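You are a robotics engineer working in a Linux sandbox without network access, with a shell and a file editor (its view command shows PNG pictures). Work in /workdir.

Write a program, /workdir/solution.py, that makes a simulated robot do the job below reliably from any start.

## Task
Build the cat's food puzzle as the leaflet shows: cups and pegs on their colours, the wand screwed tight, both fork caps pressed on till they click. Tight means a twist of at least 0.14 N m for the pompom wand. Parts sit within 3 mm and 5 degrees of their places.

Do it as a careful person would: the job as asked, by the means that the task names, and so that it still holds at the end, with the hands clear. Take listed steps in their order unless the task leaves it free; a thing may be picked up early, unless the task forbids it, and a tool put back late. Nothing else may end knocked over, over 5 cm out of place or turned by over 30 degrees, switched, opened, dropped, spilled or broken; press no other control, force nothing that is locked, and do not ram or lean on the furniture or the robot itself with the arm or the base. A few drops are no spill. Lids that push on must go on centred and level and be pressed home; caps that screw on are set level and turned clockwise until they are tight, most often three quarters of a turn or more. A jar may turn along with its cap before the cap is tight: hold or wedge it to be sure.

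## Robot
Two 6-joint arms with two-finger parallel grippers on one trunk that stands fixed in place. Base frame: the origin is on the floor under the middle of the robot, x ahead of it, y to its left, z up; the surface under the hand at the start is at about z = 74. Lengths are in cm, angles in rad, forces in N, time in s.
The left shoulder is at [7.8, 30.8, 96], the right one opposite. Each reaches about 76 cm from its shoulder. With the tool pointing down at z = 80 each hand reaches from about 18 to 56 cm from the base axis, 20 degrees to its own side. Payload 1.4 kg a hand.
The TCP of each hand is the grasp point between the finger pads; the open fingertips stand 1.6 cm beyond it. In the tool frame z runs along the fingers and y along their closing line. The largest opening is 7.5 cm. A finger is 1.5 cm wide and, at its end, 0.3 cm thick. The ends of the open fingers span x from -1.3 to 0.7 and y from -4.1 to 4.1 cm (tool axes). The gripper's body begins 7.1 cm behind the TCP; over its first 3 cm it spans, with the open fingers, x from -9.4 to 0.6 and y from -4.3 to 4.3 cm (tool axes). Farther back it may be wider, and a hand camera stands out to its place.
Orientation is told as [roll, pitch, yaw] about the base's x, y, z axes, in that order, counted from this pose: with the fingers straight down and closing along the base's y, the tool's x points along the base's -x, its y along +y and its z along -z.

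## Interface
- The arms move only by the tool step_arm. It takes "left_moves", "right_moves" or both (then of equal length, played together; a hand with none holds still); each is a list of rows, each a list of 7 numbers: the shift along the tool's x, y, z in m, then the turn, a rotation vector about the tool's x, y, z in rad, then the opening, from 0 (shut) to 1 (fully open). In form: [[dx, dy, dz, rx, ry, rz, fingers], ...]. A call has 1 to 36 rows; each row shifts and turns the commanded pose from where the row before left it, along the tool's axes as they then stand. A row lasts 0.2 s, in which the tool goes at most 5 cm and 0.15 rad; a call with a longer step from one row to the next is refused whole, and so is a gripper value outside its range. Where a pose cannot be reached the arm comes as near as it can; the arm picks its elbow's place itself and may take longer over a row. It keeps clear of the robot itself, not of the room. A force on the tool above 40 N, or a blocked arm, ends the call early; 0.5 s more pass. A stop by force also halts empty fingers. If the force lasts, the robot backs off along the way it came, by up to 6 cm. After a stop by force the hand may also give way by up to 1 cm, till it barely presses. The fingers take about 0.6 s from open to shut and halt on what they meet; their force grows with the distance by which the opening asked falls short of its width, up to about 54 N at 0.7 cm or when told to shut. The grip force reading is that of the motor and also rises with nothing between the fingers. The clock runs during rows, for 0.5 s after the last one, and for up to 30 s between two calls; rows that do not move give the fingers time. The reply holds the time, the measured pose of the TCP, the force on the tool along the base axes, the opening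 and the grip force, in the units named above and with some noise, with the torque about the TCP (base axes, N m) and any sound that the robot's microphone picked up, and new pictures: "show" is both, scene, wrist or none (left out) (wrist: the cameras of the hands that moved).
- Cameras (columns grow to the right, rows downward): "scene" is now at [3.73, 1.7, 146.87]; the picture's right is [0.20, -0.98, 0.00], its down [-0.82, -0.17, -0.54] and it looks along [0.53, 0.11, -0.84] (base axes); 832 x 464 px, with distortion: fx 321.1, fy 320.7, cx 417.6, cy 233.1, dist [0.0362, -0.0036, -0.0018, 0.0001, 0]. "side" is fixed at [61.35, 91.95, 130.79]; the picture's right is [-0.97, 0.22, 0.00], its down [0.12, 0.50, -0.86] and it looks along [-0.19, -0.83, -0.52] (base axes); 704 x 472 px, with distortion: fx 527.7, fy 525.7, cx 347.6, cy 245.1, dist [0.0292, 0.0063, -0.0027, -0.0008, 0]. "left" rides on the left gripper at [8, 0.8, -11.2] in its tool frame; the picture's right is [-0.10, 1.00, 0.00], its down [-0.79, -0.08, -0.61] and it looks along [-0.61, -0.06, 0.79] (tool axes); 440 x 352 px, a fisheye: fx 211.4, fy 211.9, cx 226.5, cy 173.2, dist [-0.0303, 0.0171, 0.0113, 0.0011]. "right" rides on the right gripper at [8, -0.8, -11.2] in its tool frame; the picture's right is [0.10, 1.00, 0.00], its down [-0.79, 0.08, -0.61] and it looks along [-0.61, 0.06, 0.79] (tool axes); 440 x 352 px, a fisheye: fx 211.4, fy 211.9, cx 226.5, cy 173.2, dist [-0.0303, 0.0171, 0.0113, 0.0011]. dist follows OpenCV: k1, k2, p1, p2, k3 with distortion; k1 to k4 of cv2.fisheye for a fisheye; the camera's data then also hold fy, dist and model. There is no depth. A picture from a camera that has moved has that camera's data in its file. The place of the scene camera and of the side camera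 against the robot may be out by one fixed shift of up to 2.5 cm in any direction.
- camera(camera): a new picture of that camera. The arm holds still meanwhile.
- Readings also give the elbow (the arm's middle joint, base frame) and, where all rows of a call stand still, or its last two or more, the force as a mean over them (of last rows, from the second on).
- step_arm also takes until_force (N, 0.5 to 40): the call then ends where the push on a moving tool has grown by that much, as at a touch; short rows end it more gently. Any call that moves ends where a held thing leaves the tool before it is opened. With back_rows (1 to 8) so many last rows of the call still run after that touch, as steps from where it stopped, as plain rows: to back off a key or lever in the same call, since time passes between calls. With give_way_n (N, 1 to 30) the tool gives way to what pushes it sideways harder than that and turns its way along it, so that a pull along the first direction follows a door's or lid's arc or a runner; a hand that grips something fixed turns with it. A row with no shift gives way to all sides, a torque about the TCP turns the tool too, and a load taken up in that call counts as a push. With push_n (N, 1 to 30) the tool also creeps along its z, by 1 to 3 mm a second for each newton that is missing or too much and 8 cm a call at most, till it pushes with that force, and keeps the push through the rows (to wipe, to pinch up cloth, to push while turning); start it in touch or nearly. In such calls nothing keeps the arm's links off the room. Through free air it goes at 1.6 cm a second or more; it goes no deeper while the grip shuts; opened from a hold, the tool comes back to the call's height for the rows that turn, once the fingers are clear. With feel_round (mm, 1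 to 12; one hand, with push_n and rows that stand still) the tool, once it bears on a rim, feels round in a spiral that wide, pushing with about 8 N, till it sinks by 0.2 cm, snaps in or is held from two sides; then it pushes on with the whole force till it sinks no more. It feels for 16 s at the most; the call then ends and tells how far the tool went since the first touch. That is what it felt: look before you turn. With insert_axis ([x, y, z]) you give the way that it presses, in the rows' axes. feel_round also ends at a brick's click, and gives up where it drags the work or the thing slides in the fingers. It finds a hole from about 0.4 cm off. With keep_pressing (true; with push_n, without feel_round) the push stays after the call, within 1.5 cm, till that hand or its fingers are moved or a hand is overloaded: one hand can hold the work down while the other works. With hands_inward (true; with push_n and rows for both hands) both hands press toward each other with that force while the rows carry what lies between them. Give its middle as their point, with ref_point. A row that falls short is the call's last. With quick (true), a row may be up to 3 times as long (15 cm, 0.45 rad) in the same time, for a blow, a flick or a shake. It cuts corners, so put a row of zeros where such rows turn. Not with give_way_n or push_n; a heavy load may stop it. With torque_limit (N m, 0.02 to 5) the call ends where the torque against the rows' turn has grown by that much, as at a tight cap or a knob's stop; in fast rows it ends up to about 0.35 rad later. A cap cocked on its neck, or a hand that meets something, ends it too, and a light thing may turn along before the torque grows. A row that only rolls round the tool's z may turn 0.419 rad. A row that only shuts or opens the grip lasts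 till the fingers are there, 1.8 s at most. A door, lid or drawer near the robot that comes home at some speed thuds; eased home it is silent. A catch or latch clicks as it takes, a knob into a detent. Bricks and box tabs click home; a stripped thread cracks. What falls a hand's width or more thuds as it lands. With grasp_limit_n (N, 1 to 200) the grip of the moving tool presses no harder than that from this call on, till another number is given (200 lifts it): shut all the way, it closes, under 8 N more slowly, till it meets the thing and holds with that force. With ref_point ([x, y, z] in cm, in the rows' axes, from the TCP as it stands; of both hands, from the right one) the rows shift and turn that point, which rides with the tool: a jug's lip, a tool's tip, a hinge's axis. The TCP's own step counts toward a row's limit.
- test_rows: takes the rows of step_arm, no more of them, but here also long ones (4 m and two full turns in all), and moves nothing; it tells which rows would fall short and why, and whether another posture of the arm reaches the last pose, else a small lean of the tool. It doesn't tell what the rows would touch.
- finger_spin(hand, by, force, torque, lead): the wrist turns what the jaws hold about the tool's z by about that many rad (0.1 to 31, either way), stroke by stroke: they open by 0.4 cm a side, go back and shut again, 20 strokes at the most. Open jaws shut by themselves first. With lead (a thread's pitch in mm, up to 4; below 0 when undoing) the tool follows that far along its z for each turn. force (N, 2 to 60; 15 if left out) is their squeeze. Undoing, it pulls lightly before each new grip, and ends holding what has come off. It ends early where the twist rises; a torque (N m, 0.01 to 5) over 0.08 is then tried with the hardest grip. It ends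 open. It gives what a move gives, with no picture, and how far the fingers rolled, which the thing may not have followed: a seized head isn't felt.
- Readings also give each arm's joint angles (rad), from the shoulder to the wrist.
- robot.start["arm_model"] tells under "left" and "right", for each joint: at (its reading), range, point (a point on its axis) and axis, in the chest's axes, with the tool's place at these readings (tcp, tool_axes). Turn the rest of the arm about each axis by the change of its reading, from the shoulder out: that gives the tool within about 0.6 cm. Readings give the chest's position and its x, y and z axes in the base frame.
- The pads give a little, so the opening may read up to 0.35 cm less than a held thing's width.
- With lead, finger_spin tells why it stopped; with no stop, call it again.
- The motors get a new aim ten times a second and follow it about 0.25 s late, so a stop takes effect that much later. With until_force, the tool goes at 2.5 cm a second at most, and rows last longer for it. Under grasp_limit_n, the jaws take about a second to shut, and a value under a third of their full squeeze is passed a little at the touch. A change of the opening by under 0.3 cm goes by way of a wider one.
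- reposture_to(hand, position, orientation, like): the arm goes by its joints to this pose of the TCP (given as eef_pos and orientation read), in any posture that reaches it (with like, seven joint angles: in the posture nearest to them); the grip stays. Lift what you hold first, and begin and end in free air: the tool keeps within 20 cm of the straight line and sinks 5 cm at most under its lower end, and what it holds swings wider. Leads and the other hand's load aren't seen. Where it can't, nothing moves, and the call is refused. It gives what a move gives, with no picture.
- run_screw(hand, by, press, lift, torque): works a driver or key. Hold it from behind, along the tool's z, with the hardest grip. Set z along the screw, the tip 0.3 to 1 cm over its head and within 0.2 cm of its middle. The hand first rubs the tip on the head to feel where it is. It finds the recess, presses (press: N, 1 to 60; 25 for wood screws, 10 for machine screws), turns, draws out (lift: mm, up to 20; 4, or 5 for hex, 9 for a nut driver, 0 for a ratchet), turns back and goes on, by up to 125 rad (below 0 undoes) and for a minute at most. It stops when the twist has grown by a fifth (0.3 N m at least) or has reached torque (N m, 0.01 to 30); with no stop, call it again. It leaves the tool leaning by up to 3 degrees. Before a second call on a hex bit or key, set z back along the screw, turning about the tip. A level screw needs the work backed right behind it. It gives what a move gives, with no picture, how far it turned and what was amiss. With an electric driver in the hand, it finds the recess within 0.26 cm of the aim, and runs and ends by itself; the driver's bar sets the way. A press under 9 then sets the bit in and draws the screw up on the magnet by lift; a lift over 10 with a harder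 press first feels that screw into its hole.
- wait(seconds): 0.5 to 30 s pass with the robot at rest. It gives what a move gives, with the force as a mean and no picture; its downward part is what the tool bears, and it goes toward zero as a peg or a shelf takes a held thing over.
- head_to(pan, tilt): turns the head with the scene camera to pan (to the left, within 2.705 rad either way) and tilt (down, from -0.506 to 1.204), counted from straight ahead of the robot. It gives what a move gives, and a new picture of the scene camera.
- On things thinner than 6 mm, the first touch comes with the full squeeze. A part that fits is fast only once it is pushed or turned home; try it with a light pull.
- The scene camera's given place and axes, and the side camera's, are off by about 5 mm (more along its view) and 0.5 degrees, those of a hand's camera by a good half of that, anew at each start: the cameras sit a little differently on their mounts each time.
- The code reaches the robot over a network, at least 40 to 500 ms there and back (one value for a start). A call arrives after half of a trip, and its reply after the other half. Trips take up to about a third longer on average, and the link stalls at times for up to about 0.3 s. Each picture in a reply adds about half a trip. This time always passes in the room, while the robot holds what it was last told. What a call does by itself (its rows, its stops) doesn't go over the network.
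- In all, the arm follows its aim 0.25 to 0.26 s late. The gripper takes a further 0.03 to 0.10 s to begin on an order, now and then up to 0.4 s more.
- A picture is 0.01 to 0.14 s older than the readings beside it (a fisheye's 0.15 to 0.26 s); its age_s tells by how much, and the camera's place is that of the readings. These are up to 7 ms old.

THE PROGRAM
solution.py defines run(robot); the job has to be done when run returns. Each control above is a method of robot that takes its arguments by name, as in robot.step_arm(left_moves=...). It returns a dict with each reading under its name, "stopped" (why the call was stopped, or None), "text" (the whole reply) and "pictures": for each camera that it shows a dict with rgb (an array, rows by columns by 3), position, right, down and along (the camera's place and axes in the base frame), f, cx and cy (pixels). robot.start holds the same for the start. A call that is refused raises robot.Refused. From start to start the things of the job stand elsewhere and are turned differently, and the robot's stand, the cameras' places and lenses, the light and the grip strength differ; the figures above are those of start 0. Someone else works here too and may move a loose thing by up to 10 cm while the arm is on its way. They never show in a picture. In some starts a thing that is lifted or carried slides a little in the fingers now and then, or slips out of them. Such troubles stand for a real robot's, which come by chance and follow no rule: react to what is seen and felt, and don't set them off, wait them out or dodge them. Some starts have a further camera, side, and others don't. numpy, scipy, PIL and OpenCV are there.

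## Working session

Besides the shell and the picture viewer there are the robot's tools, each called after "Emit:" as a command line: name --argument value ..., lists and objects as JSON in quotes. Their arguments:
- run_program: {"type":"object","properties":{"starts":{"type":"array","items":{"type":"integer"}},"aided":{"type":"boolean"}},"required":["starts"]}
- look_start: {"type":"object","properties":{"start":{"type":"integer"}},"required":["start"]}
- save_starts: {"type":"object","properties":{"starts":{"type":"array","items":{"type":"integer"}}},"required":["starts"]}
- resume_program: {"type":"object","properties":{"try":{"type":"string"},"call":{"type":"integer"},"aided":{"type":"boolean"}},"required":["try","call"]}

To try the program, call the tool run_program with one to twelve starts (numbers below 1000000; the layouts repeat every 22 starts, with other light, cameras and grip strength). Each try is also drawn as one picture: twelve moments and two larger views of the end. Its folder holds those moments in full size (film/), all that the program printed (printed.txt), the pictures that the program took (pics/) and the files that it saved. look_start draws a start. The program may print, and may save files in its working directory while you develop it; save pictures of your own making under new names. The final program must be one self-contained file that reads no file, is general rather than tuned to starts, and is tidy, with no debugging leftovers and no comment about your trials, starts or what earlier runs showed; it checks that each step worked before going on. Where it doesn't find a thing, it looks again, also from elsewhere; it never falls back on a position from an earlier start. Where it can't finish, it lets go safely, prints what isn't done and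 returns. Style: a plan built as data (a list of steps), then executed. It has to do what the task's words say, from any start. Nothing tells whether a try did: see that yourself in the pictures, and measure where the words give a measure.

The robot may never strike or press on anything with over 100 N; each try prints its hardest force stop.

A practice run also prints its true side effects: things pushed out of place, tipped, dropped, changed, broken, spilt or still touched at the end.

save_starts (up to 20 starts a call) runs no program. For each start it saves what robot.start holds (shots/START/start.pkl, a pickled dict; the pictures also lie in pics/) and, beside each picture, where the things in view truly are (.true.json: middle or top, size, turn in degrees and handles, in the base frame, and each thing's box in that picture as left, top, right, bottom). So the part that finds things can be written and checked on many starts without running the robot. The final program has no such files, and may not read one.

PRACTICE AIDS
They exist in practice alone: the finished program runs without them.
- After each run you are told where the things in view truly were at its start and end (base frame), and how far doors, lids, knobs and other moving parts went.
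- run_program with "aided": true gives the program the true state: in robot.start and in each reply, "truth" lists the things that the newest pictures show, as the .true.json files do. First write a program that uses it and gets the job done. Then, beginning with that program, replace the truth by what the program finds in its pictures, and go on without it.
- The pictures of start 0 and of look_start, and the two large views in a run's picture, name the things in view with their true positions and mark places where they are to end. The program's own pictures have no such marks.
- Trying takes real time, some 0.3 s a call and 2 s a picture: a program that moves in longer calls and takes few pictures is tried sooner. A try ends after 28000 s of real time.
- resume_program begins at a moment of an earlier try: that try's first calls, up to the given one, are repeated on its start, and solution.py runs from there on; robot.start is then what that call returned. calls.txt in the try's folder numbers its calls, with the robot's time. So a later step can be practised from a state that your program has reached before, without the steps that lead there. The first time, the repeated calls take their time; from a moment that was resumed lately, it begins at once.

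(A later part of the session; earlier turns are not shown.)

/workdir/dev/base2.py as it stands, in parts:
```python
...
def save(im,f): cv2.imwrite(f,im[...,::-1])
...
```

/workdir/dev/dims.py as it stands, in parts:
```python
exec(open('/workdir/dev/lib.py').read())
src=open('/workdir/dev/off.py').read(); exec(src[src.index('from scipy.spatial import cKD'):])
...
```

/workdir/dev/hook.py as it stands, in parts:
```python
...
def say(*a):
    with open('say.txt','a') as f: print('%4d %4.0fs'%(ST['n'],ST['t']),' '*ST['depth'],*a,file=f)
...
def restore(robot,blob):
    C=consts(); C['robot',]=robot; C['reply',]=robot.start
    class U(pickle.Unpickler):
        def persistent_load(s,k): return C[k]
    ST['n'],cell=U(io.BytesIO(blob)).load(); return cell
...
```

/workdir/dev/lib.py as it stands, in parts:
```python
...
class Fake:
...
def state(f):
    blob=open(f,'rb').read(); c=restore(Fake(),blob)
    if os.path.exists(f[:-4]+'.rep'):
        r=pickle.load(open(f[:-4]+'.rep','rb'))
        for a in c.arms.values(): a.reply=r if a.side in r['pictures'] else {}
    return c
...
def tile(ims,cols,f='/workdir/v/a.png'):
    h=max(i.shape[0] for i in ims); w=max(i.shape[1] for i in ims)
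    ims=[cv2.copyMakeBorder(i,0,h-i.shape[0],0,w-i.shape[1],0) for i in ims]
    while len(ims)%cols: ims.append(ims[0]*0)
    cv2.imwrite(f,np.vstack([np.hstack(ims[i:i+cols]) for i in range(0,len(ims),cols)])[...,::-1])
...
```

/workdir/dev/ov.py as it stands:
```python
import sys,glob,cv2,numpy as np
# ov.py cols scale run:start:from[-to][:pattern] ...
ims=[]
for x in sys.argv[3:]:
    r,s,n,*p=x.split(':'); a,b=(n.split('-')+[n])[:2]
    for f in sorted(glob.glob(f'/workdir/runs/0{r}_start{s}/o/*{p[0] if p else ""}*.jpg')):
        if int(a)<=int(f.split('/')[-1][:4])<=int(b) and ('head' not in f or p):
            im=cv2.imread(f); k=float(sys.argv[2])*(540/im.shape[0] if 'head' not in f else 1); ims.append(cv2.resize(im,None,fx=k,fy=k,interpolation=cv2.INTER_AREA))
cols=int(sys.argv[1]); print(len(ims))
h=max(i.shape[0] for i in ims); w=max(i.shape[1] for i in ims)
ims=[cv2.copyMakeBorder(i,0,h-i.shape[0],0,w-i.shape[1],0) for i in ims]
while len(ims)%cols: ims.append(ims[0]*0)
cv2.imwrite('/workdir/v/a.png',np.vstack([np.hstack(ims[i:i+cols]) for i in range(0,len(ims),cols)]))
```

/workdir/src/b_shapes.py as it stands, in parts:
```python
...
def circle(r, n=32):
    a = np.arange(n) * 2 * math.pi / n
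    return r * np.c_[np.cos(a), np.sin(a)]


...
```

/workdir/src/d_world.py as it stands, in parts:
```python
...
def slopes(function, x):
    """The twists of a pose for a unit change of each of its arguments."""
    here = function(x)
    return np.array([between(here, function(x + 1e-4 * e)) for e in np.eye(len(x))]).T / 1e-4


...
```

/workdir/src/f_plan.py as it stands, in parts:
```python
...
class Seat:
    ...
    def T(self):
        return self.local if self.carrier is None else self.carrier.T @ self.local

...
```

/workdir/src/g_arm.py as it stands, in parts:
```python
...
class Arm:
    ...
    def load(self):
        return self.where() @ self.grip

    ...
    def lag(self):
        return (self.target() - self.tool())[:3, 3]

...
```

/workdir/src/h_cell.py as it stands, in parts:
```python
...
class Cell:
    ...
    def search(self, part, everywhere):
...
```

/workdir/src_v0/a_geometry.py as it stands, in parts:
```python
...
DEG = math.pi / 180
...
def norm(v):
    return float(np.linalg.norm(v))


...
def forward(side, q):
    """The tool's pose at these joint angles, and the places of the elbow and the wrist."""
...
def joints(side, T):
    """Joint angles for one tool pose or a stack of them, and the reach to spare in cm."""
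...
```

View /workdir/v/a.png

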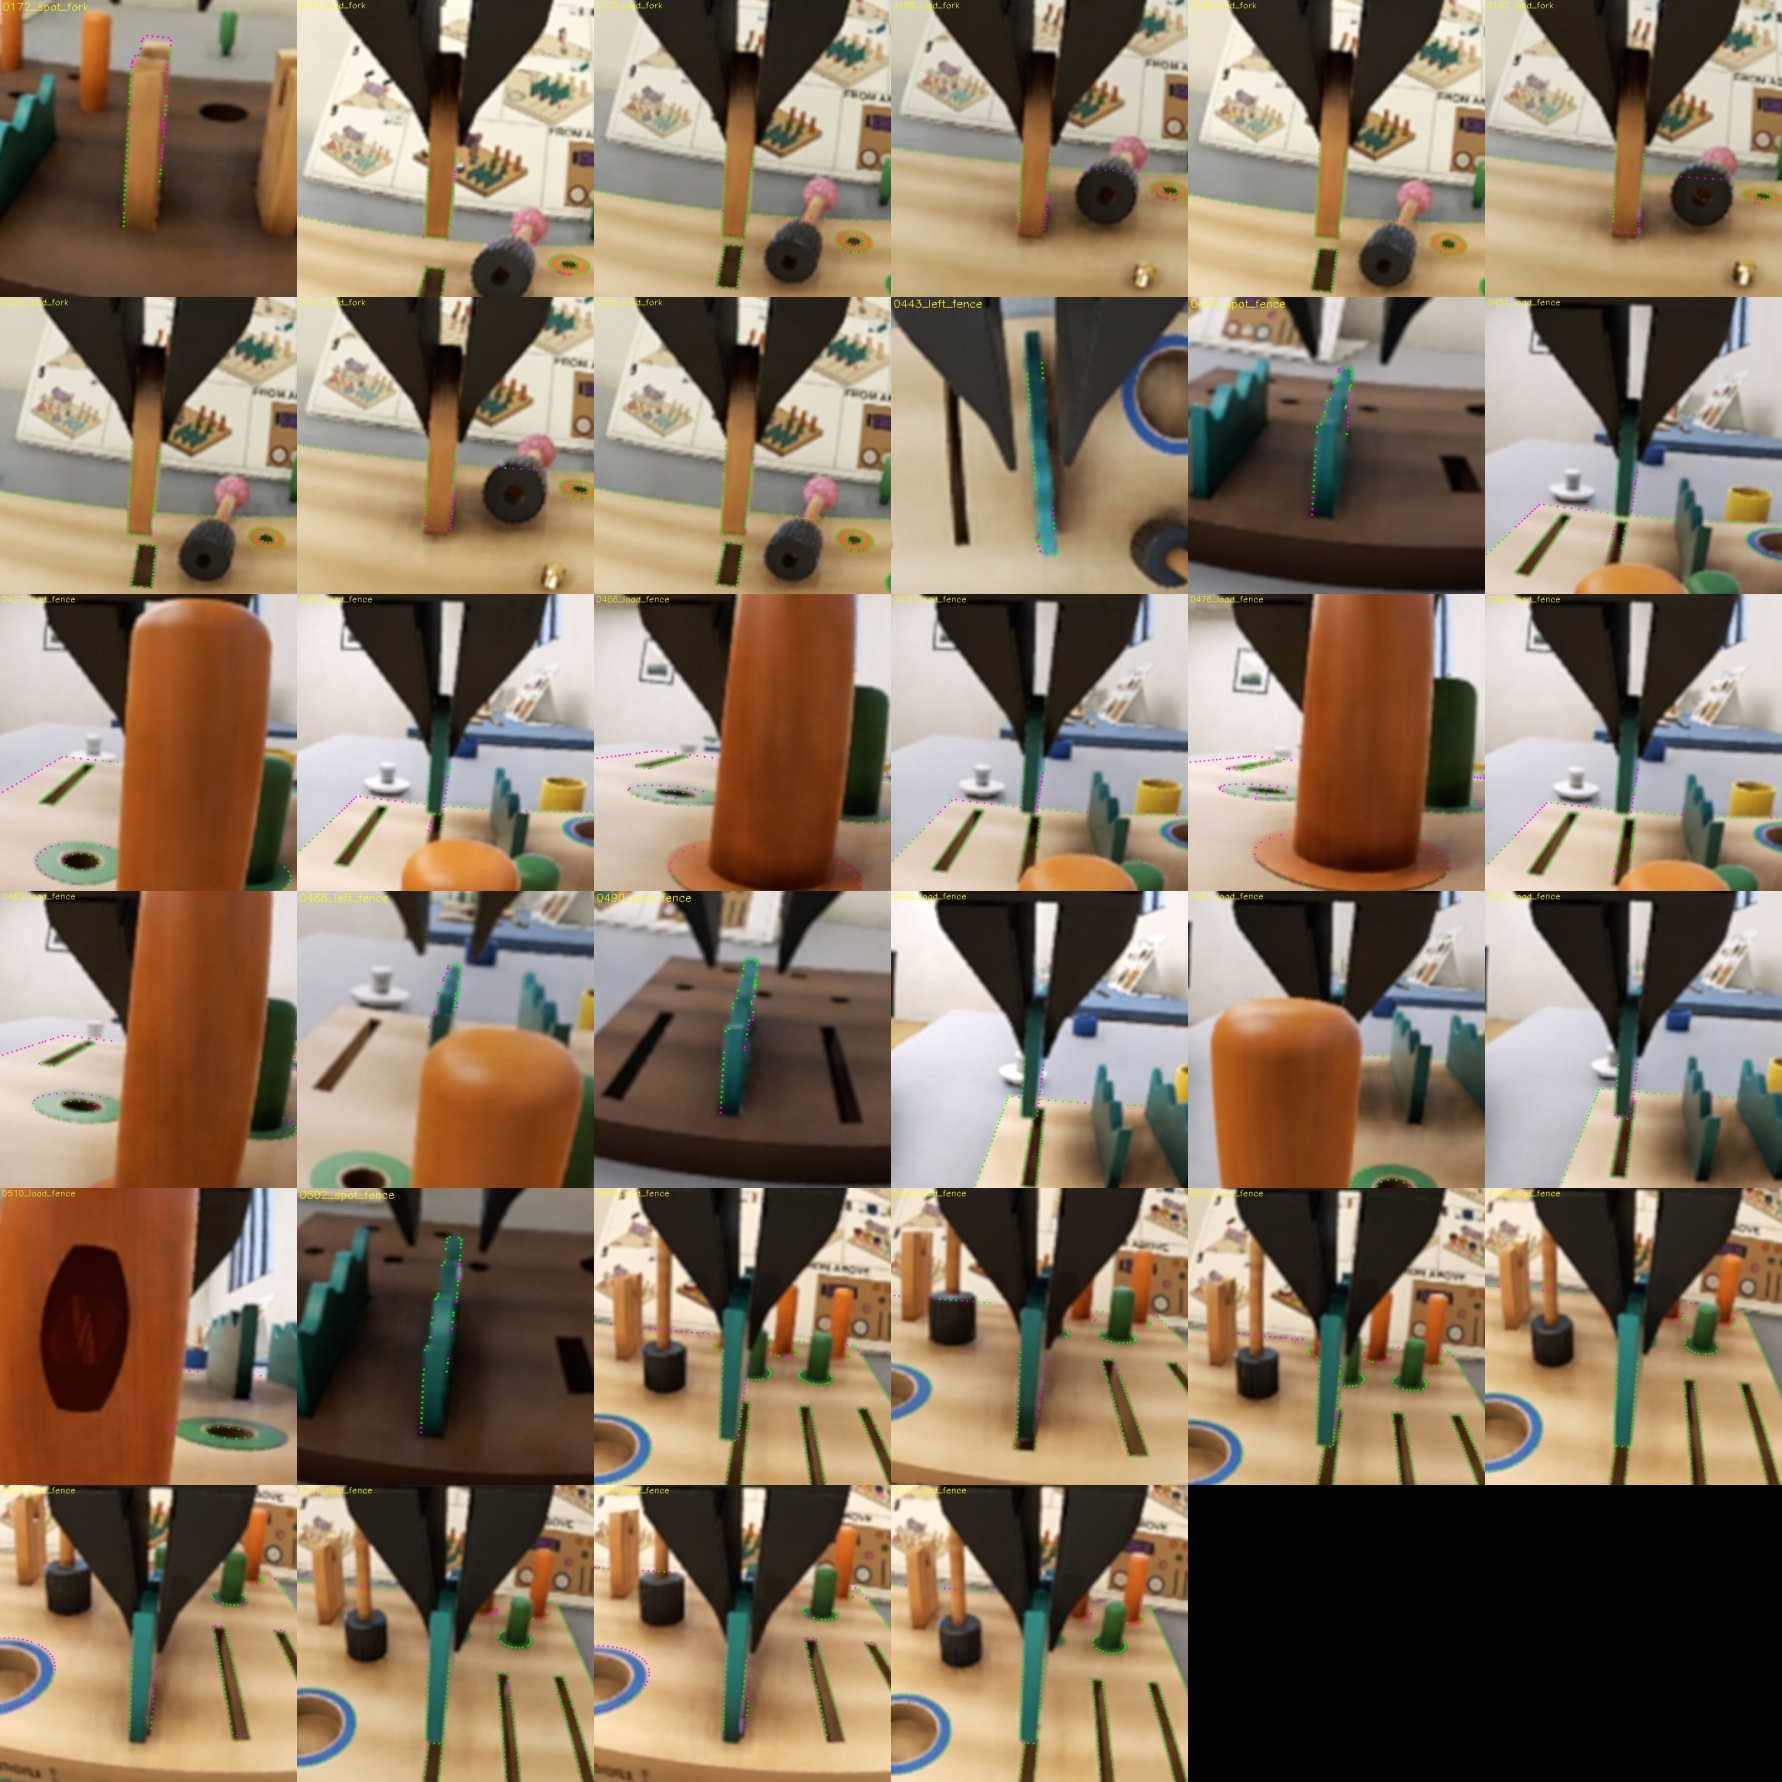

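```bash
cd /workdir; cat > /tmp/t.py <<'E'
exec(open('/workdir/dev/lib.py').read())
D=[]
for f in sorted(glob.glob('runs/025*/lk/*.pkl')):
    r=pickle.load(open(f[:-4]+'.rep','rb')); c=restore(Fake(),open(f,'rb').read())
    for a in c.arms.values():
        if a.side in r['pictures'] and not a.adrift:
            qa=joints(a.side,a.aim)[0]; q=joints(a.side,a.told)[0]
            J=slopes(lambda q:forward(a.side,q)[0],q)
            tau=J.T@np.r_[a.torque,a.force/100]
            if norm(a.lag())<3: D.append(np.r_[q-qa,tau,a.force,int(f.split('start')[1].split('/')[0]),a.held is not None])
D=np.array(D); np.save('/tmp/K.npy',D); print(D.shape)
W,H=500,400; ims=[]
for j in range(6):
    x,y=D[:,j],D[:,6+j]; big=abs(y)>np.percentile(abs(y),85)
    k=np.median(y[big]/x[big]); print(j,'K',k,'free sd deg',np.std(x[np.linalg.norm(D[:,12:15],axis=1)<3])/DEG,'tau',np.std(y[np.linalg.norm(D[:,12:15],axis=1)<3]),'res',np.median(abs(y-k*x)))
    im=np.full((H,W,3),255,np.uint8); sx=np.percentile(abs(x),99.5); sy=np.percentile(abs(y),99.5)
    for a,b in zip(x,y): cv2.circle(im,(int(W/2+a/sx*W/2.2),int(H/2-b/sy*H/2.2)),1,(0,0,0),-1)
    cv2.putText(im,'j%d x%.1fdeg y%.2fNm'%(j,sx/DEG,sy),(5,20),0,.6,(255,0,0)); ims.append(im)
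tile(ims,3)
E
python3 /tmp/t.py
```

```text
(1700, 17)
0 K 130.57990811796049 free sd deg 0.24143246132945834 tau 0.24366123578703291 res 0.3178613470122732
1 K 319.75993630428025 free sd deg 0.5498062689397947 tau 0.29560926041275337 res 1.273572251650869
2 K 125.93341379410685 free sd deg 0.8806862359226391 tau 0.3287683776656784 res 0.8153803221717746
3 K 20.082795473533267 free sd deg 0.6638117784211743 tau 0.21448106018385063 res 0.1974979329519736
4 K 14.98668336825839 free sd deg 0.25615147940759153 tau 0.08847350658455169 res 0.07723785131961722
5 K 9.754113431646655 free sd deg 0.2727333625060883 tau 0.03401053753100001 res 0.03463490605630988
```

View /workdir/v/a.png

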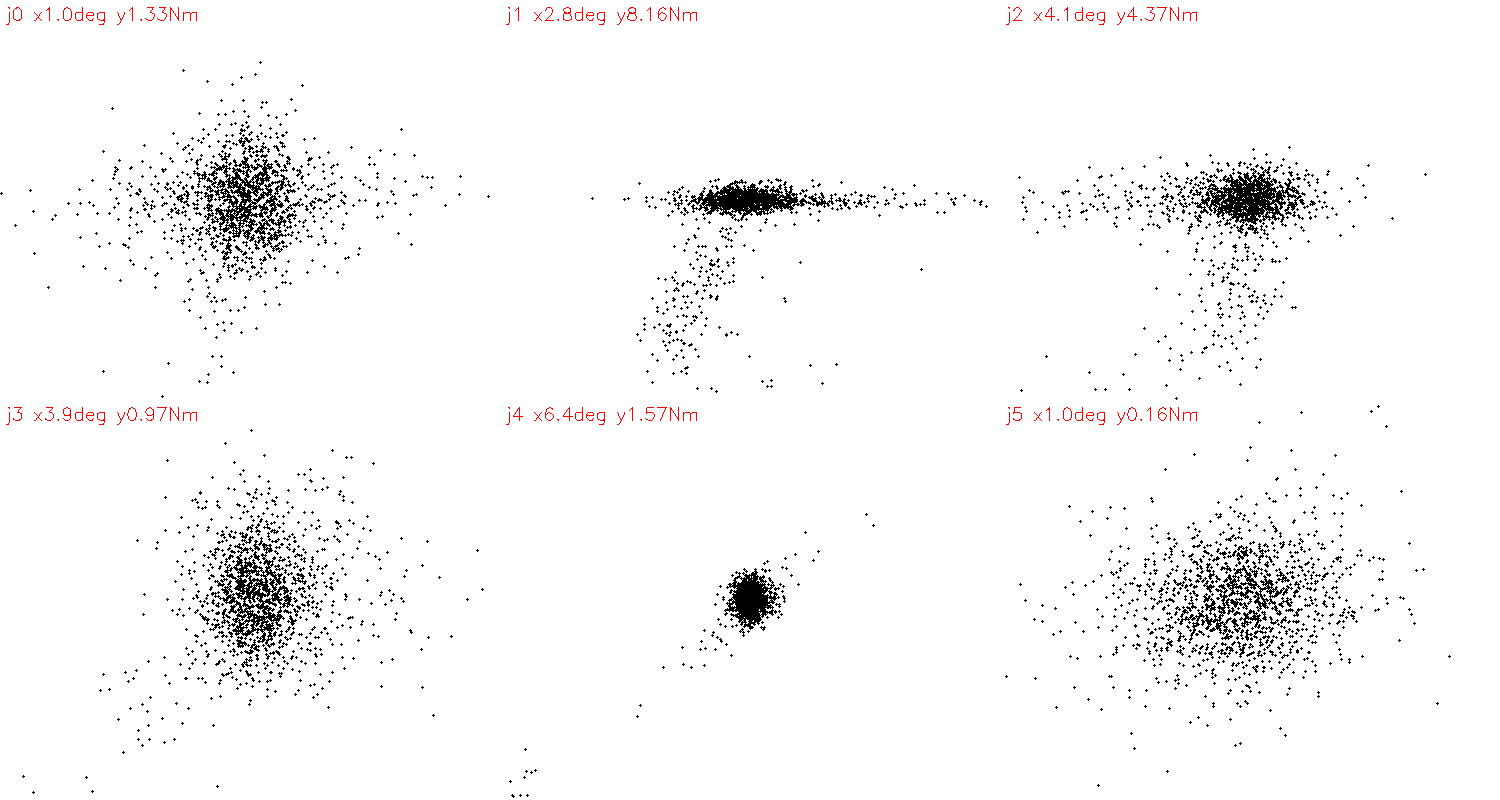

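```bash
cd /workdir; python3 - <<'E'
import re,glob
for d in sorted(glob.glob('/workdir/runs/025_start*')):
    first=False; out=[]
    for l in open(d+'/say.txt'):
        m=re.search(r' pick (.*)',l)
        if m and '=' not in l: kind=m[1]; first=True
        m=re.search(r'look_at_load (SLID )?(\S+) moved \[(.*)\]d \[(.*)\]mm',l)
        if m and first:
            first=False; a=sum(float(x)**2 for x in m[3].split())**.5; t=sum(float(x)**2 for x in m[4].split())**.5
            if a>2.5 or t>2.2: out.append('%s %s %s%.0fd %.0fmm'%(l.split()[0],kind,'S ' if m[1] else '',a,t))
        m=re.search(r'= spot (\S+) moved \[(.*)\]d \[(.*)\]mm',l)
        if 'elsewhere' in l or 'otherwise' in l: out.append(l.split()[0]+' '+l.split(': ')[-1].strip())
    print(d[-7:],out)
E
./lg 25 1 278 312 'look good'; python3 dev/ov.py 4 0.7 25:1:278-335:cap 25:8:625-660:cap
```

```text
_start0 ['46 wand 2d 4mm', '177 fork S 11d 17mm', '501 cup S 5d 2mm']
_start1 ['46 wand 1d 2mm']
start12 ['60 wand 1d 3mm', '399 the short peg lies elsewhere']
_start3 ['32 wand 1d 3mm', '488 short peg S 5d 5mm', '586 the short peg lies a little otherwise']
_start5 ['51 wand 1d 3mm', '230 the drum lies a little otherwise']
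_start6 ['34 wand 2d 4mm']
_start8 ['31 wand 1d 3mm', '1179 the short peg lies a little otherwise', '1338 fence S 6d 13mm', '1396 cup S 3d 5mm']
_start9 ['48 wand 1d 2mm', '214 the cap lies elsewhere']
 278 = still_there True 0.31 n108
 278 carry_out ======== caps
 278 = next_carry black cap at (33.6 15.4 74.0 y114 l0) left g1 t15 w4.2 -> board(-13.6 5.0 8.0 y0 l0) (1s cpu; total cpu 130 wall 995)
 278 pick cap
 279 = spot 0.93 moved [0.0 0.0 -0.7]d [-3.5 1.3 0.0]mm
 282 = reach_down miss [0.1 0.0 0.1]d [-0.1 0.1 -0.4]mm
 284 mv lag [-0.24 -1.1 1.8 ] F [-0.9 -0.4 -0.4] Tq [-0.01 -0.01 -0.01] w 4.12 59.2 
 285 picked lag [-0.62 -1.11 4.46] F [0.7 -0.4 -0.4] Tq [0.01 0.0 0.02] w 4.12 58.6 
 285 clip_on 
 287 = look_at_load 35/36 moved [0.1 0.0 -0.0]d [-0.0 0.0 -0.0]mm
 291 = hover miss [-0.4 0.2 0.2]d [0.4 -0.4 0.7]mm
 292 mv ]d [32.4 144.5 86.9]mm lag [-0.74 -0.19 3.1 ] F [-0.4 0.0 -0.4] Tq [0.02 0.04 0.02] w 4.12 58.9 
 293 mv ]d [32.7 143.8 83.6]mm lag [-0.99 0.34 0.95] F [-0.2 -0.6 1.3] Tq [-0.03 0.02 0.03] w 4.12 59.4 
 294 mv ]d [32.9 142.5 82.5]mm lag [-1.18 1.35 -1.12] F [0.1 -0.2 2.3] Tq [-0.07 0.07 0.01] w 4.12 59.2 
 294 bore lag [-1.18 1.35 -1.12] F [0.1 -0.2 2.3] Tq [-0.07 0.07 0.01] w 4.12 59.2 
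 295 mv ]d [33.6 138.7 83.0]mm lag [1.34 1.86 -1.23] F [-2.0 0.7 2.6] Tq [-0.03 0.02 -0.02] w 4.12 59.0 
 296 mv ]d [35.1 135.3 82.5]mm lag [2.96 2.16 -0.34] F [-2.8 0.3 3.0] Tq [-0.06 0.07 -0.02] w 4.12 59.3 
 297 mv ]d [36.8 133.0 79.9]mm lag [4.64 1.45 1.71] F [-3.3 0.4 1.8] Tq [0.0 0.02 -0.04] w 4.12 59.0 
 298 mv ]d [37.3 131.0 78.7]mm lag [7.2 0.35 0.34] F [-5.2 2.4 3.0] Tq [0.01 0.1 -0.07] w 4.12 58.5 
 299 mv ]d [37.4 128.7 78.2]mm lag [7.47 -0.82 -0.21] F [-4.3 4.1 5.8] Tq [0.1 0.18 -0.09] w 4.12 59.2 
 300 mv ]d [37.3 127.0 78.0]mm lag [7.96 -2.51 -0.68] F [-5.2 5.7 7.6] Tq [0.1 0.17 -0.18] w 4.12 58.8 
 301 mv ]d [37.4 125.6 77.4]mm lag [8.19 -4.55 -0.24] F [-6.6 8.4 8.8] Tq [0.16 0.17 -0.21] w 4.12 59.4 
 302 mv ]d [36.9 124.5 77.2]mm lag [9.02 -6.85 -0.58] F [-4.6 10.3 12.1] Tq [0.18 0.26 -0.26] w 4.12 59.3 
 304 mv ]d [36.3 133.6 75.5]mm lag [-1.47 5.15 -4.87] F [1.1 1.1 6.2] Tq [-0.01 0.05 0.01] w 4.12 59.0 
 305 mv ]d [36.0 133.9 74.9]mm lag [-1.74 7.43 -7.2 ] F [-0.5 1.4 8.0] Tq [0.05 0.09 0.0] w 4.12 59.1 
 306 mv ]d [36.3 135.2 74.2]mm lag [-2.39 8.91 -9.42] F [-3.2 0.6 8.8] Tq [0.04 0.06 0.04] w 4.12 59.6 
 307 mv ]d [36.1 135.8 73.9]mm lag [-2.88 11.01 -12.13] F [-1.9 0.4 11.5] Tq [0.04 0.13 0.01] w 4.12 59.2 
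 308 mv ]d [36.3 137.5 73.3]mm lag [-3.59 12.1 -14.54] F [-0.9 0.5 12.9] Tq [0.05 0.12 0.01] w 4.12 58.6 
 309 mv ]d [36.0 135.8 72.8]mm lag [-3.91 15.53 -16.97] F [-2.7 0.9 15.1] Tq [0.02 0.14 0.04] w 4.12 59.0 
 310 mv ]d [36.0 137.7 72.6]mm lag [-4.42 16.5 -19.76] F [-2.2 -0.4 15.8] Tq [0.03 0.15 0.06] w 4.12 58.7 
 311 mv ]d [35.7 136.5 72.6]mm lag [-4.51 19.22 -22.61] F [-0.5 0.4 19.3] Tq [0.01 0.11 0.03] w 4.12 59.0 
 312 = look_at_load 17/17 moved [-0.1 -0.0 -0.0]d [0.0 -0.1 0.0]mm
 312 = off_seat high -3.1 aside 5.1 lean 8.6
7
```

View /workdir/v/a.png

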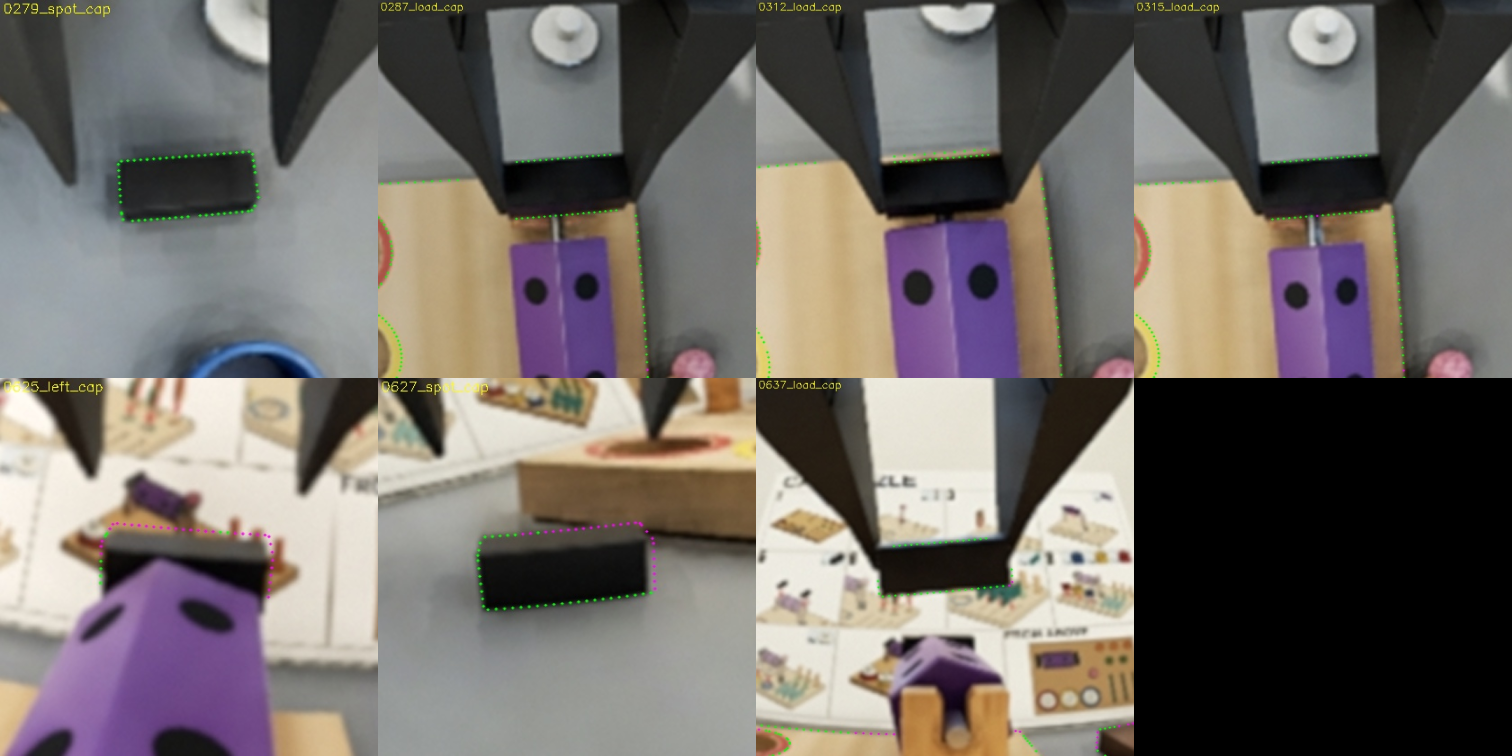

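```bash
cd /workdir; for s in 1 5 6 8 9; do awk -v s=$s '/next_carry/{c=($0~/black cap/); if(c) printf "\n%s %s %s %s: ",s,$1,$13,$15} c&&/snap/{printf "SNAP "} c&&/mv \]d/{f=$0; sub(/.* F /,"",f); sub(/ Tq.*/,"",f); gsub(/ +/," ",f)} c&&/off_seat/&&$6<10{k++; if(k<7||s!=1) printf "%s h%s a%s l%s %s; ",$1,$6,$8,$10,f}' runs/025_start$s/say.txt; done; echo; ./lg 25 5 252 304 'look good' | cut -c1-110
```

```text
1 278 left t15: 312 h-3.1 a5.1 l8.6 [-0.5, 0.4, 19.3]; 339 h-3.2 a5.5 l8.6 [-1.0, 1.1, 18.5]; 366 h-3.2 a5.1 l8.5 [-0.5, 0.2, 17.5]; 396 h-3.2 a5.7 l8.3 [-3.2, 1.1, 17.3]; 430 h-3.1 a6.4 l7.2 [0.1, 1.4, 15.0]; 461 h-3.1 a5.4 l8.1 [-1.1, 0.2, 18.4]; 
5 252 left t0: 280 h-4.3 a3.8 l3.6 [-0.3, 1.5, 19.4]; SNAP 302 h-4.4 a2.0 l1.2 [-0.1, 0.6, 12.8]; 
5 305 left t30: SNAP 338 h-3.4 a2.1 l3.7 [0.5, -0.2, -0.4]; 
6 277 left t37: SNAP 308 h-2.3 a2.7 l0.7 ; 
6 311 left t10: SNAP 336 h-4.8 a0.9 l0.6 [0.7, -0.2, 16.8]; 
8 586 right t44: SNAP 622 h-2.7 a4.0 l2.1 ; 
8 625 left t50: 665 h-2.8 a4.6 l6.6 [0.0, 0.4, 11.4]; 694 h-2.8 a4.7 l7.1 [-1.3, 0.2, 12.6]; 724 h-2.8 a4.0 l7.1 [-1.8, 0.2, 13.6]; 751 h-2.8 a4.0 l7.4 [-1.5, 1.8, 13.9]; 885 h-6.8 a96.1 l9.2 [-0.7, -0.2, 0.1]; 
9 183 left t50: SNAP 209 h-4.5 a4.6 l3.1 ; 
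9 212 left t15: 
9 214 left t20: 243 h-3.4 a7.1 l4.1 [-0.9, 1.1, 19.2]; 267 h-3.4 a6.8 l4.3 [-0.7, 1.1, 20.2]; SNAP 289 h-3.4 a3.7 l1.8 [-0.7, 0.1, 12.8]; 
 252 = still_there True 0.55 n95
 252 carry_out ======== caps
 252 = next_carry black cap at (38.9 53.9 74.0 y50 l0) left g2 t0 w4.2 -> board(-13.6 5.0 8.0 y0 l0) (1s cpu; 
 252 pick cap
 253 = spot 0.93 moved [0.0 0.0 -0.3]d [-5.0 5.4 0.0]mm
 255 = reach_down miss [-0.0 -0.0 0.1]d [0.3 0.7 -0.3]mm
 257 mv lag [-0.63 0.35 -0.05] F [0.7 -1.1 2.3] Tq [0.02 0.04 -0.02] w 4.13 54.9 
 258 picked lag [-0.83 0.45 1.8 ] F [1.6 1.3 -1.0] Tq [-0.02 -0.02 0.01] w 4.13 55.2 
 258 clip_on 
 259 = look_at_load 37/40 moved [-0.5 -0.1 -0.1]d [0.1 -0.3 -0.0]mm
 263 = hover miss [-0.0 -0.1 -0.0]d [-0.4 0.2 -0.2]mm
 264 mv ]d [21.4 146.2 86.9]mm lag [0.23 -0.08 -0.04] F [0.0 -0.5 0.4] Tq [0.01 0.01 -0.01] w 4.13 55.2 
 265 mv ]d [21.5 146.9 82.3]mm lag [0.06 -0.86 0.09] F [-2.9 -0.8 0.1] Tq [0.03 0.01 0.0] w 4.13 54.9 
 266 mv ]d [21.9 143.8 81.4]mm lag [-0.28 1.95 -3.41] F [0.4 0.1 3.8] Tq [0.01 0.03 -0.02] w 4.13 54.1 
 266 bore lag [-0.28 1.95 -3.41] F [0.4 0.1 3.8] Tq [0.01 0.03 -0.02] w 4.13 54.1 
 267 mv ]d [23.1 140.3 81.1]mm lag [1.9 2.38 -2.74] F [-3.1 0.2 2.6] Tq [-0.02 0.07 -0.03] w 4.13 54.8 
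 268 mv ]d [26.6 138.2 81.0]mm lag [2.06 1.78 -2.88] F [-3.5 1.1 2.2] Tq [-0.02 -0.03 0.0] w 4.13 54.9 
 269 mv ]d [29.4 137.7 78.7]mm lag [2.7 -0.42 -0.7 ] F [-5.1 0.7 1.7] Tq [0.01 0.06 -0.02] w 4.13 55.1 
 270 mv ]d [29.8 135.3 77.5]mm lag [5.59 -0.99 -1.84] F [-4.0 1.6 5.0] Tq [0.03 0.06 -0.09] w 4.13 55.4 
 271 mv ]d [30.4 133.5 76.9]mm lag [8.3 -2.04 -2.43] F [-5.6 3.0 6.4] Tq [0.0 0.12 -0.07] w 4.13 54.9 
 272 mv ]d [30.3 132.0 76.3]mm lag [8.97 -3.91 -2.39] F [-3.8 5.6 8.4] Tq [0.07 0.18 -0.15] w 4.13 54.8 
 273 mv ]d [30.2 131.0 75.9]mm lag [9.6 -6.1 -2.65] F [-4.2 6.4 9.8] Tq [0.07 0.21 -0.18] w 4.13 54.8 
 275 mv ]d [27.3 140.6 73.8]mm lag [-0.62 1.48 -6.44] F [-0.5 0.9 9.5] Tq [0.08 -0.01 0.02] w 4.13 55.2 
 276 mv ]d [26.9 140.4 73.5]mm lag [-1.42 2.99 -9.08] F [1.1 0.5 12.6] Tq [0.1 0.03 -0.02] w 4.13 54.4 
 277 mv ]d [26.8 139.4 72.8]mm lag [-2.23 5.22 -11.39] F [-0.3 1.3 14.7] Tq [0.05 0.1 -0.02] w 4.13 54.9 
 278 mv ]d [26.5 140.1 72.2]mm lag [-2.85 6.69 -13.83] F [0.1 0.7 17.4] Tq [0.05 0.18 0.0] w 4.13 54.8 
 279 mv ]d [26.3 140.1 71.6]mm lag [-3.34 8.2 -16.16] F [-0.3 1.5 19.4] Tq [0.05 0.15 -0.03] w 4.13 54.8 
 280 = look_at_load 18/18 moved [0.4 0.1 -0.0]d [-0.1 0.2 0.1]mm
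 280 = off_seat high -4.3 aside 3.8 lean 3.6
 283 = look_at_load 39/41 moved [-0.4 -0.1 -0.1]d [0.1 -0.2 -0.0]mm
 287 = hover miss [-0.2 -0.1 0.3]d [0.3 -0.2 -0.4]mm
 288 mv ]d [21.3 145.6 87.5]mm lag [-0.68 -0.49 -0.66] F [-0.8 -0.6 -0.1] Tq [0.0 0.05 -0.01] w 4.13 54.7 
 289 mv ]d [21.1 145.8 83.9]mm lag [-0.46 -0.69 -0.87] F [-1.1 0.4 0.7] Tq [-0.01 0.03 0.01] w 4.13 54.9 
 290 mv ]d [21.3 143.9 81.9]mm lag [-0.67 1.11 -2.35] F [1.5 1.0 4.6] Tq [-0.06 0.08 -0.04] w 4.13 55.5 
 291 mv ]d [21.4 142.7 80.8]mm lag [-0.66 2.12 -3.34] F [-0.1 1.0 6.2] Tq [-0.06 0.07 0.0] w 4.13 54.8 
 291 bore lag [-0.66 2.12 -3.34] F [-0.1 1.0 6.2] Tq [-0.06 0.07 0.0] w 4.13 54.8 
 292 mv ]d [22.4 140.0 81.3]mm lag [1.73 1.87 -3.37] F [-2.0 0.4 2.1] Tq [-0.03 0.05 -0.02] w 4.13 54.8 
 293 mv ]d [24.0 137.6 81.1]mm lag [3.54 1.47 -2.76] F [-1.5 -0.1 1.8] Tq [-0.04 0.05 -0.03] w 4.13 54.9 
 294 mv ]d [28.4 135.8 78.4]mm lag [2.68 0.55 -0.32] F [-3.8 0.2 1.3] Tq [0.02 0.05 -0.05] w 4.13 54.9 
 295 mv ]d [29.2 134.2 77.1]mm lag [5.21 -0.72 -1.48] F [-5.2 1.7 2.5] Tq [0.03 0.02 -0.11] w 4.13 54.8 
 296 mv ]d [29.4 132.1 76.8]mm lag [5.59 -2.08 -2.63] F [-2.4 3.7 6.5] Tq [0.05 0.12 -0.14] w 4.13 54.1 
 297 mv ]d [29.4 130.9 76.2]mm lag [6.19 -4.14 -2.41] F [-3.9 4.8 7.7] Tq [0.07 0.15 -0.13] w 4.13 54.6 
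 298 mv ]d [29.0 129.8 76.0]mm lag [7.1 -6.33 -2.73] F [-1.3 7.0 10.2] Tq [0.06 0.21 -0.18] w 4.13 55.0 
 300 mv ]d [27.0 138.3 73.7]mm lag [-1.99 2.09 -6.33] F [0.1 0.6 10.2] Tq [0.08 0.05 0.01] w 4.13 54.9 
 301 ~ step_arm heard: snap
 301 mv ]d [26.1 140.0 73.1]mm lag [-2.2 3.25 -8.76] F [-0.1 0.6 12.8] Tq [0.04 0.06 -0.01] w 4.13 54.6 
 302 = look_at_load 20/20 moved [0.4 0.1 0.1]d [-0.1 0.2 0.0]mm
 302 = off_seat high -4.4 aside 2.0 lean 1.2
 302 let_go 
 304 mv ]d [26.0 141.8 78.0]mm lag [-0.21 -0.61 -3.2 ] F [0.5 -0.2 -0.4] Tq [0.04 0.05 0.0] w 5.12 0.1 
```

```bash
cd /workdir; cat runs/025_start*/say.txt | grep -E '~|REFUSED' | sed -E 's/^ *[0-9]+ +[0-9]+s +//; s/stops so far[^N]*N//; s/-?[0-9]+(\.[0-9]+)?/#/g' | grep -v 'first touch' | sort | uniq -c | sort -rn | cut -c1-420 | head -24; python3 - <<'E'
import pickle,glob
r=pickle.load(open(sorted(glob.glob('/workdir/runs/025_start5/lk/*.rep'))[50],'rb')); print([k for k in r])
E
grep -n -B3 -A8 'out of reach' runs/025_start6/say.txt | sed -n '1,60p' | cut -c1-200 | grep -v find_on | head -40
```

```text
    893 ~ step_arm 
     82 ~ step_arm left hand out of reach, approached as far as the arm can: row # (row #: the arm would meet the other arm; short by # cm and # rad)
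     51 ~ reposture_to 
     41 ~ head_to 
     24 ~ step_arm left hand out of reach, approached as far as the arm can: row # (row #: the arm would meet the other arm; short by # cm and # rad) 
     24 ~ step_arm left hand out of reach, approached as far as the arm can: row # (row #: the arm can't take that pose from this posture; short by # cm and # rad)
     23 ~ step_arm right hand out of reach, approached as far as the arm can: row # (row #: the arm would meet the other arm; short by # cm and # rad)
     17 ~ step_arm right hand out of reach, approached as far as the arm can: row # (row #: the arm would meet the other arm; short by # cm and # rad) 
     17 REFUSED reposture_to it found no way there; nothing moved
     13 ~ step_arm right hand out of reach, approached as far as the arm can: row # (row #: the arm would meet the robot's body; short by # cm and # rad)
      9 ~ step_arm left hand out of reach, approached as far as the arm can: row #, #, # (row #: the arm would meet the robot's body; short by # cm and # rad) 
      8 ~ step_arm right hand out of reach, approached as far as the arm can: row #, #, # (row #: the arm would meet the robot's body; short by # cm and # rad) 
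      7 ~ step_arm heard: snap
      5 ~ step_arm stopped in row # (left hand): the torque grew by the amount asked; the commanded pose is now the measured one
      4 ~ step_arm  stopped in row # (left hand): the force on the tool passed its limit at # N (the readings are from after the stop); the commanded pose is now the measured one
      3 ~ step_arm the right forearm leant on something, up to # N
      3 ~ step_arm right hand out of reach, approached as far as the arm can: row # (row #: the arm would meet the robot's body; short by # cm and # rad) 
      2 ~ step_arm stopped in row # (right hand): the torque grew by the amount asked; the commanded pose is now the measured one
      2 ~ step_arm right hand out of reach, approached as far as the arm can: row # (row #: the arm would meet the robot's body; short by # cm and # rad) the right forearm leant on something, up to # N
      2 ~ step_arm heard: thud stopped in row # (right hand): the held thing left the tool; the commanded pose is now the measured one
      1 ~ step_arm stopped in row # (left hand): the held thing left the tool; the commanded pose is now the measured one
      1 ~ step_arm right hand out of reach, approached as far as the arm can: row #, # (row #: the arm would meet the robot's body; short by # cm and # rad)
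      1 ~ step_arm right hand out of reach, approached as far as the arm can: row # (row #: the arm would meet the other arm; short by # cm and # rad) the right forearm leant on something, up to # N
      1 ~ step_arm right hand out of reach, approached as far as the arm can: row # (row #: the arm would meet the other arm; short by # cm and # rad) heard: thud stopped in row # (right hand): the held thing left the tool; the commanded pose is now the measured one
['stopped', 'time_s', 'left_eef_pos', 'left_orientation', 'left_force', 'left_mean force', 'left_wrist_torque', 'left_grip_width', 'left_finger_force', 'left_joint angles', 'left_elbow', 'right_eef_pos', 'right_orientation', 'right_force', 'right_mean force', 'right_wrist_torque', 'right_grip_width', 'right_finger_force', 'right_joint angles', 'right_elbow', "left joints allow a turn about the tool's z of", 'chest position', 'chest axes', 'head pan, tilt', 'pictures']
121-  91  346s      = look good 158 bias [0.3 -0.1 0.0]d [0.3 1.5 1.1]mm
123:  92  351s       ~ step_arm right hand out of reach, approached as far as the arm can: row 11 (row 11: the arm would meet the robot's body; short by 0.6 cm and 0.0 rad)
124-  92  351s      = look good 103 bias [0.1 -0.2 -0.0]d [1.1 0.6 1.1]mm
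126-  93  357s      = look good 114 bias [0.3 -0.3 0.1]d [0.8 2.4 2.5]mm
128-  94  362s      = look good 103 bias [0.2 -0.2 0.2]d [1.3 2.0 1.1]mm
130-  95  366s      = look good 120 bias [0.2 -0.3 0.2]d [1.3 1.4 0.9]mm
--
756-      short peg green (36.3 19.3 75.3 y6 l0) F
757-      short peg green (37.4 9.4 74.8 y53 l90) 
758- 536 1594s   press_in 
759: 537 1604s      ~ step_arm right hand out of reach, approached as far as the arm can: row 35 (row 35: the arm would meet the other arm; short by 1.8 cm and 0.035 rad)
760: 538 1605s      ~ step_arm right hand out of reach, approached as far as the arm can: row 1 (row 1: the arm would meet the other arm; short by 2.2 cm and 0.035 rad)
761- 538 1605s     = look good 215 bias [0.0 -0.0 0.2]d [-1.1 0.6 0.4]mm
762- 538 1605s     = look_at_load 17/28 moved [0.0 -0.3 0.1]d [0.4 0.1 0.2]mm
763- 538 1605s     = look good 213 bias [0.0 -0.0 0.2]d [-1.0 0.6 0.4]mm
764- 538 1605s    = hover miss [-6.3 3.0 -20.2]d [135.1 -142.2 104.4]mm
765- 547 1620s    bore lag [-136.49  138.07  -80.  ] F [-0.3, -1.1, 1.9] Tq [0.19, 0.13, -0.02] w 0.49 53.8 
766- 548 1621s     = look good 154 bias [0.0 -0.1 -0.2]d [1.7 -0.8 0.4]mm
767- 548 1621s     = look_at_load 21/29 moved [0.3 0.2 0.1]d [-0.4 0.3 -0.0]mm
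768- 548 1621s    = off_seat high 60.4 aside 184.9 lean 5.6
769: 552 1632s      ~ step_arm right hand out of reach, approached as far as the arm can: row 8 (row 8: the arm would meet the other arm; short by 2.1 cm and 0.035 rad)
770- 552 1632s     = look good 226 bias [0.0 -0.0 0.2]d [-1.0 0.7 0.3]mm
771- 552 1632s     = look_at_load 14/29 moved [-0.2 -0.1 -0.1]d [0.0 -0.7 -0.7]mm
772- 552 1632s     = look good 228 bias [0.0 -0.1 0.1]d [-0.8 0.7 0.4]mm
773- 552 1632s    = hover miss [-6.5 2.4 -21.2]d [138.3 -143.2 107.3]mm
774- 553 1654s     ~ step_arm the right tool went since the first touch: [-0.08, -0.02, -0.79]
775- 553 1654s    mv  lag [-0.05 -0.02 -5.95] F [-1.7, -1.1, 10.2] Tq [0.25, -0.08, 0.06] w 0.49 54.1 
776- 554 1656s     = look good 97 bias [0.2 -0.2 0.2]d [-0.8 -0.5 1.0]mm
777- 554 1656s     = look_at_load 15/24 moved [-0.2 -0.0 -0.2]d [0.3 0.1 0.6]mm
778- 554 1656s    = off_seat high 79.9 aside 196.4 lean 2.5
779: 557 1661s      ~ step_arm right hand out of reach, approached as far as the arm can: row 2 (row 2: the arm would meet the other arm; short by 0.6 cm and 0.0 rad)
780- 557 1661s     = look good 207 bias [-0.1 0.0 -0.0]d [0.1 -0.5 -1.2]mm
781- 557 1661s     = look_at_load 20/28 moved [0.1 -0.1 0.1]d [-0.0 0.0 0.0]mm
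782- 557 1661s     = look good 203 bias [-0.1 0.0 -0.0]d [0.1 -0.5 -1.1]mm
783- 557 1661s    = hover miss [-4.6 2.2 -21.0]d [128.0 -156.6 99.3]mm
784- 558 1675s    mv  lag [-0.02 -0.02 -5.95] F [0.4, -1.0, 0.0] Tq [-0.01, 0.0, -0.01] w 0.49 54.3 
785- 559 1677s     = look good 121 bias [-0.1 0.0 0.1]d [-0.9 0.6 -0.6]mm
786- 559 1677s     = look_at_load SLID 24/29 moved [7.9 -3.0 0.4]d [2.9 9.4 0.1]mm
787- 559 1677s    = off_seat high 38.4 aside 196.8 lean 3.9
788: 562 1683s      ~ step_arm right hand out of reach, approached as far as the arm can: row 4 (row 4: the arm would meet the other arm; short by 0.8 cm and 0.017 rad)
```

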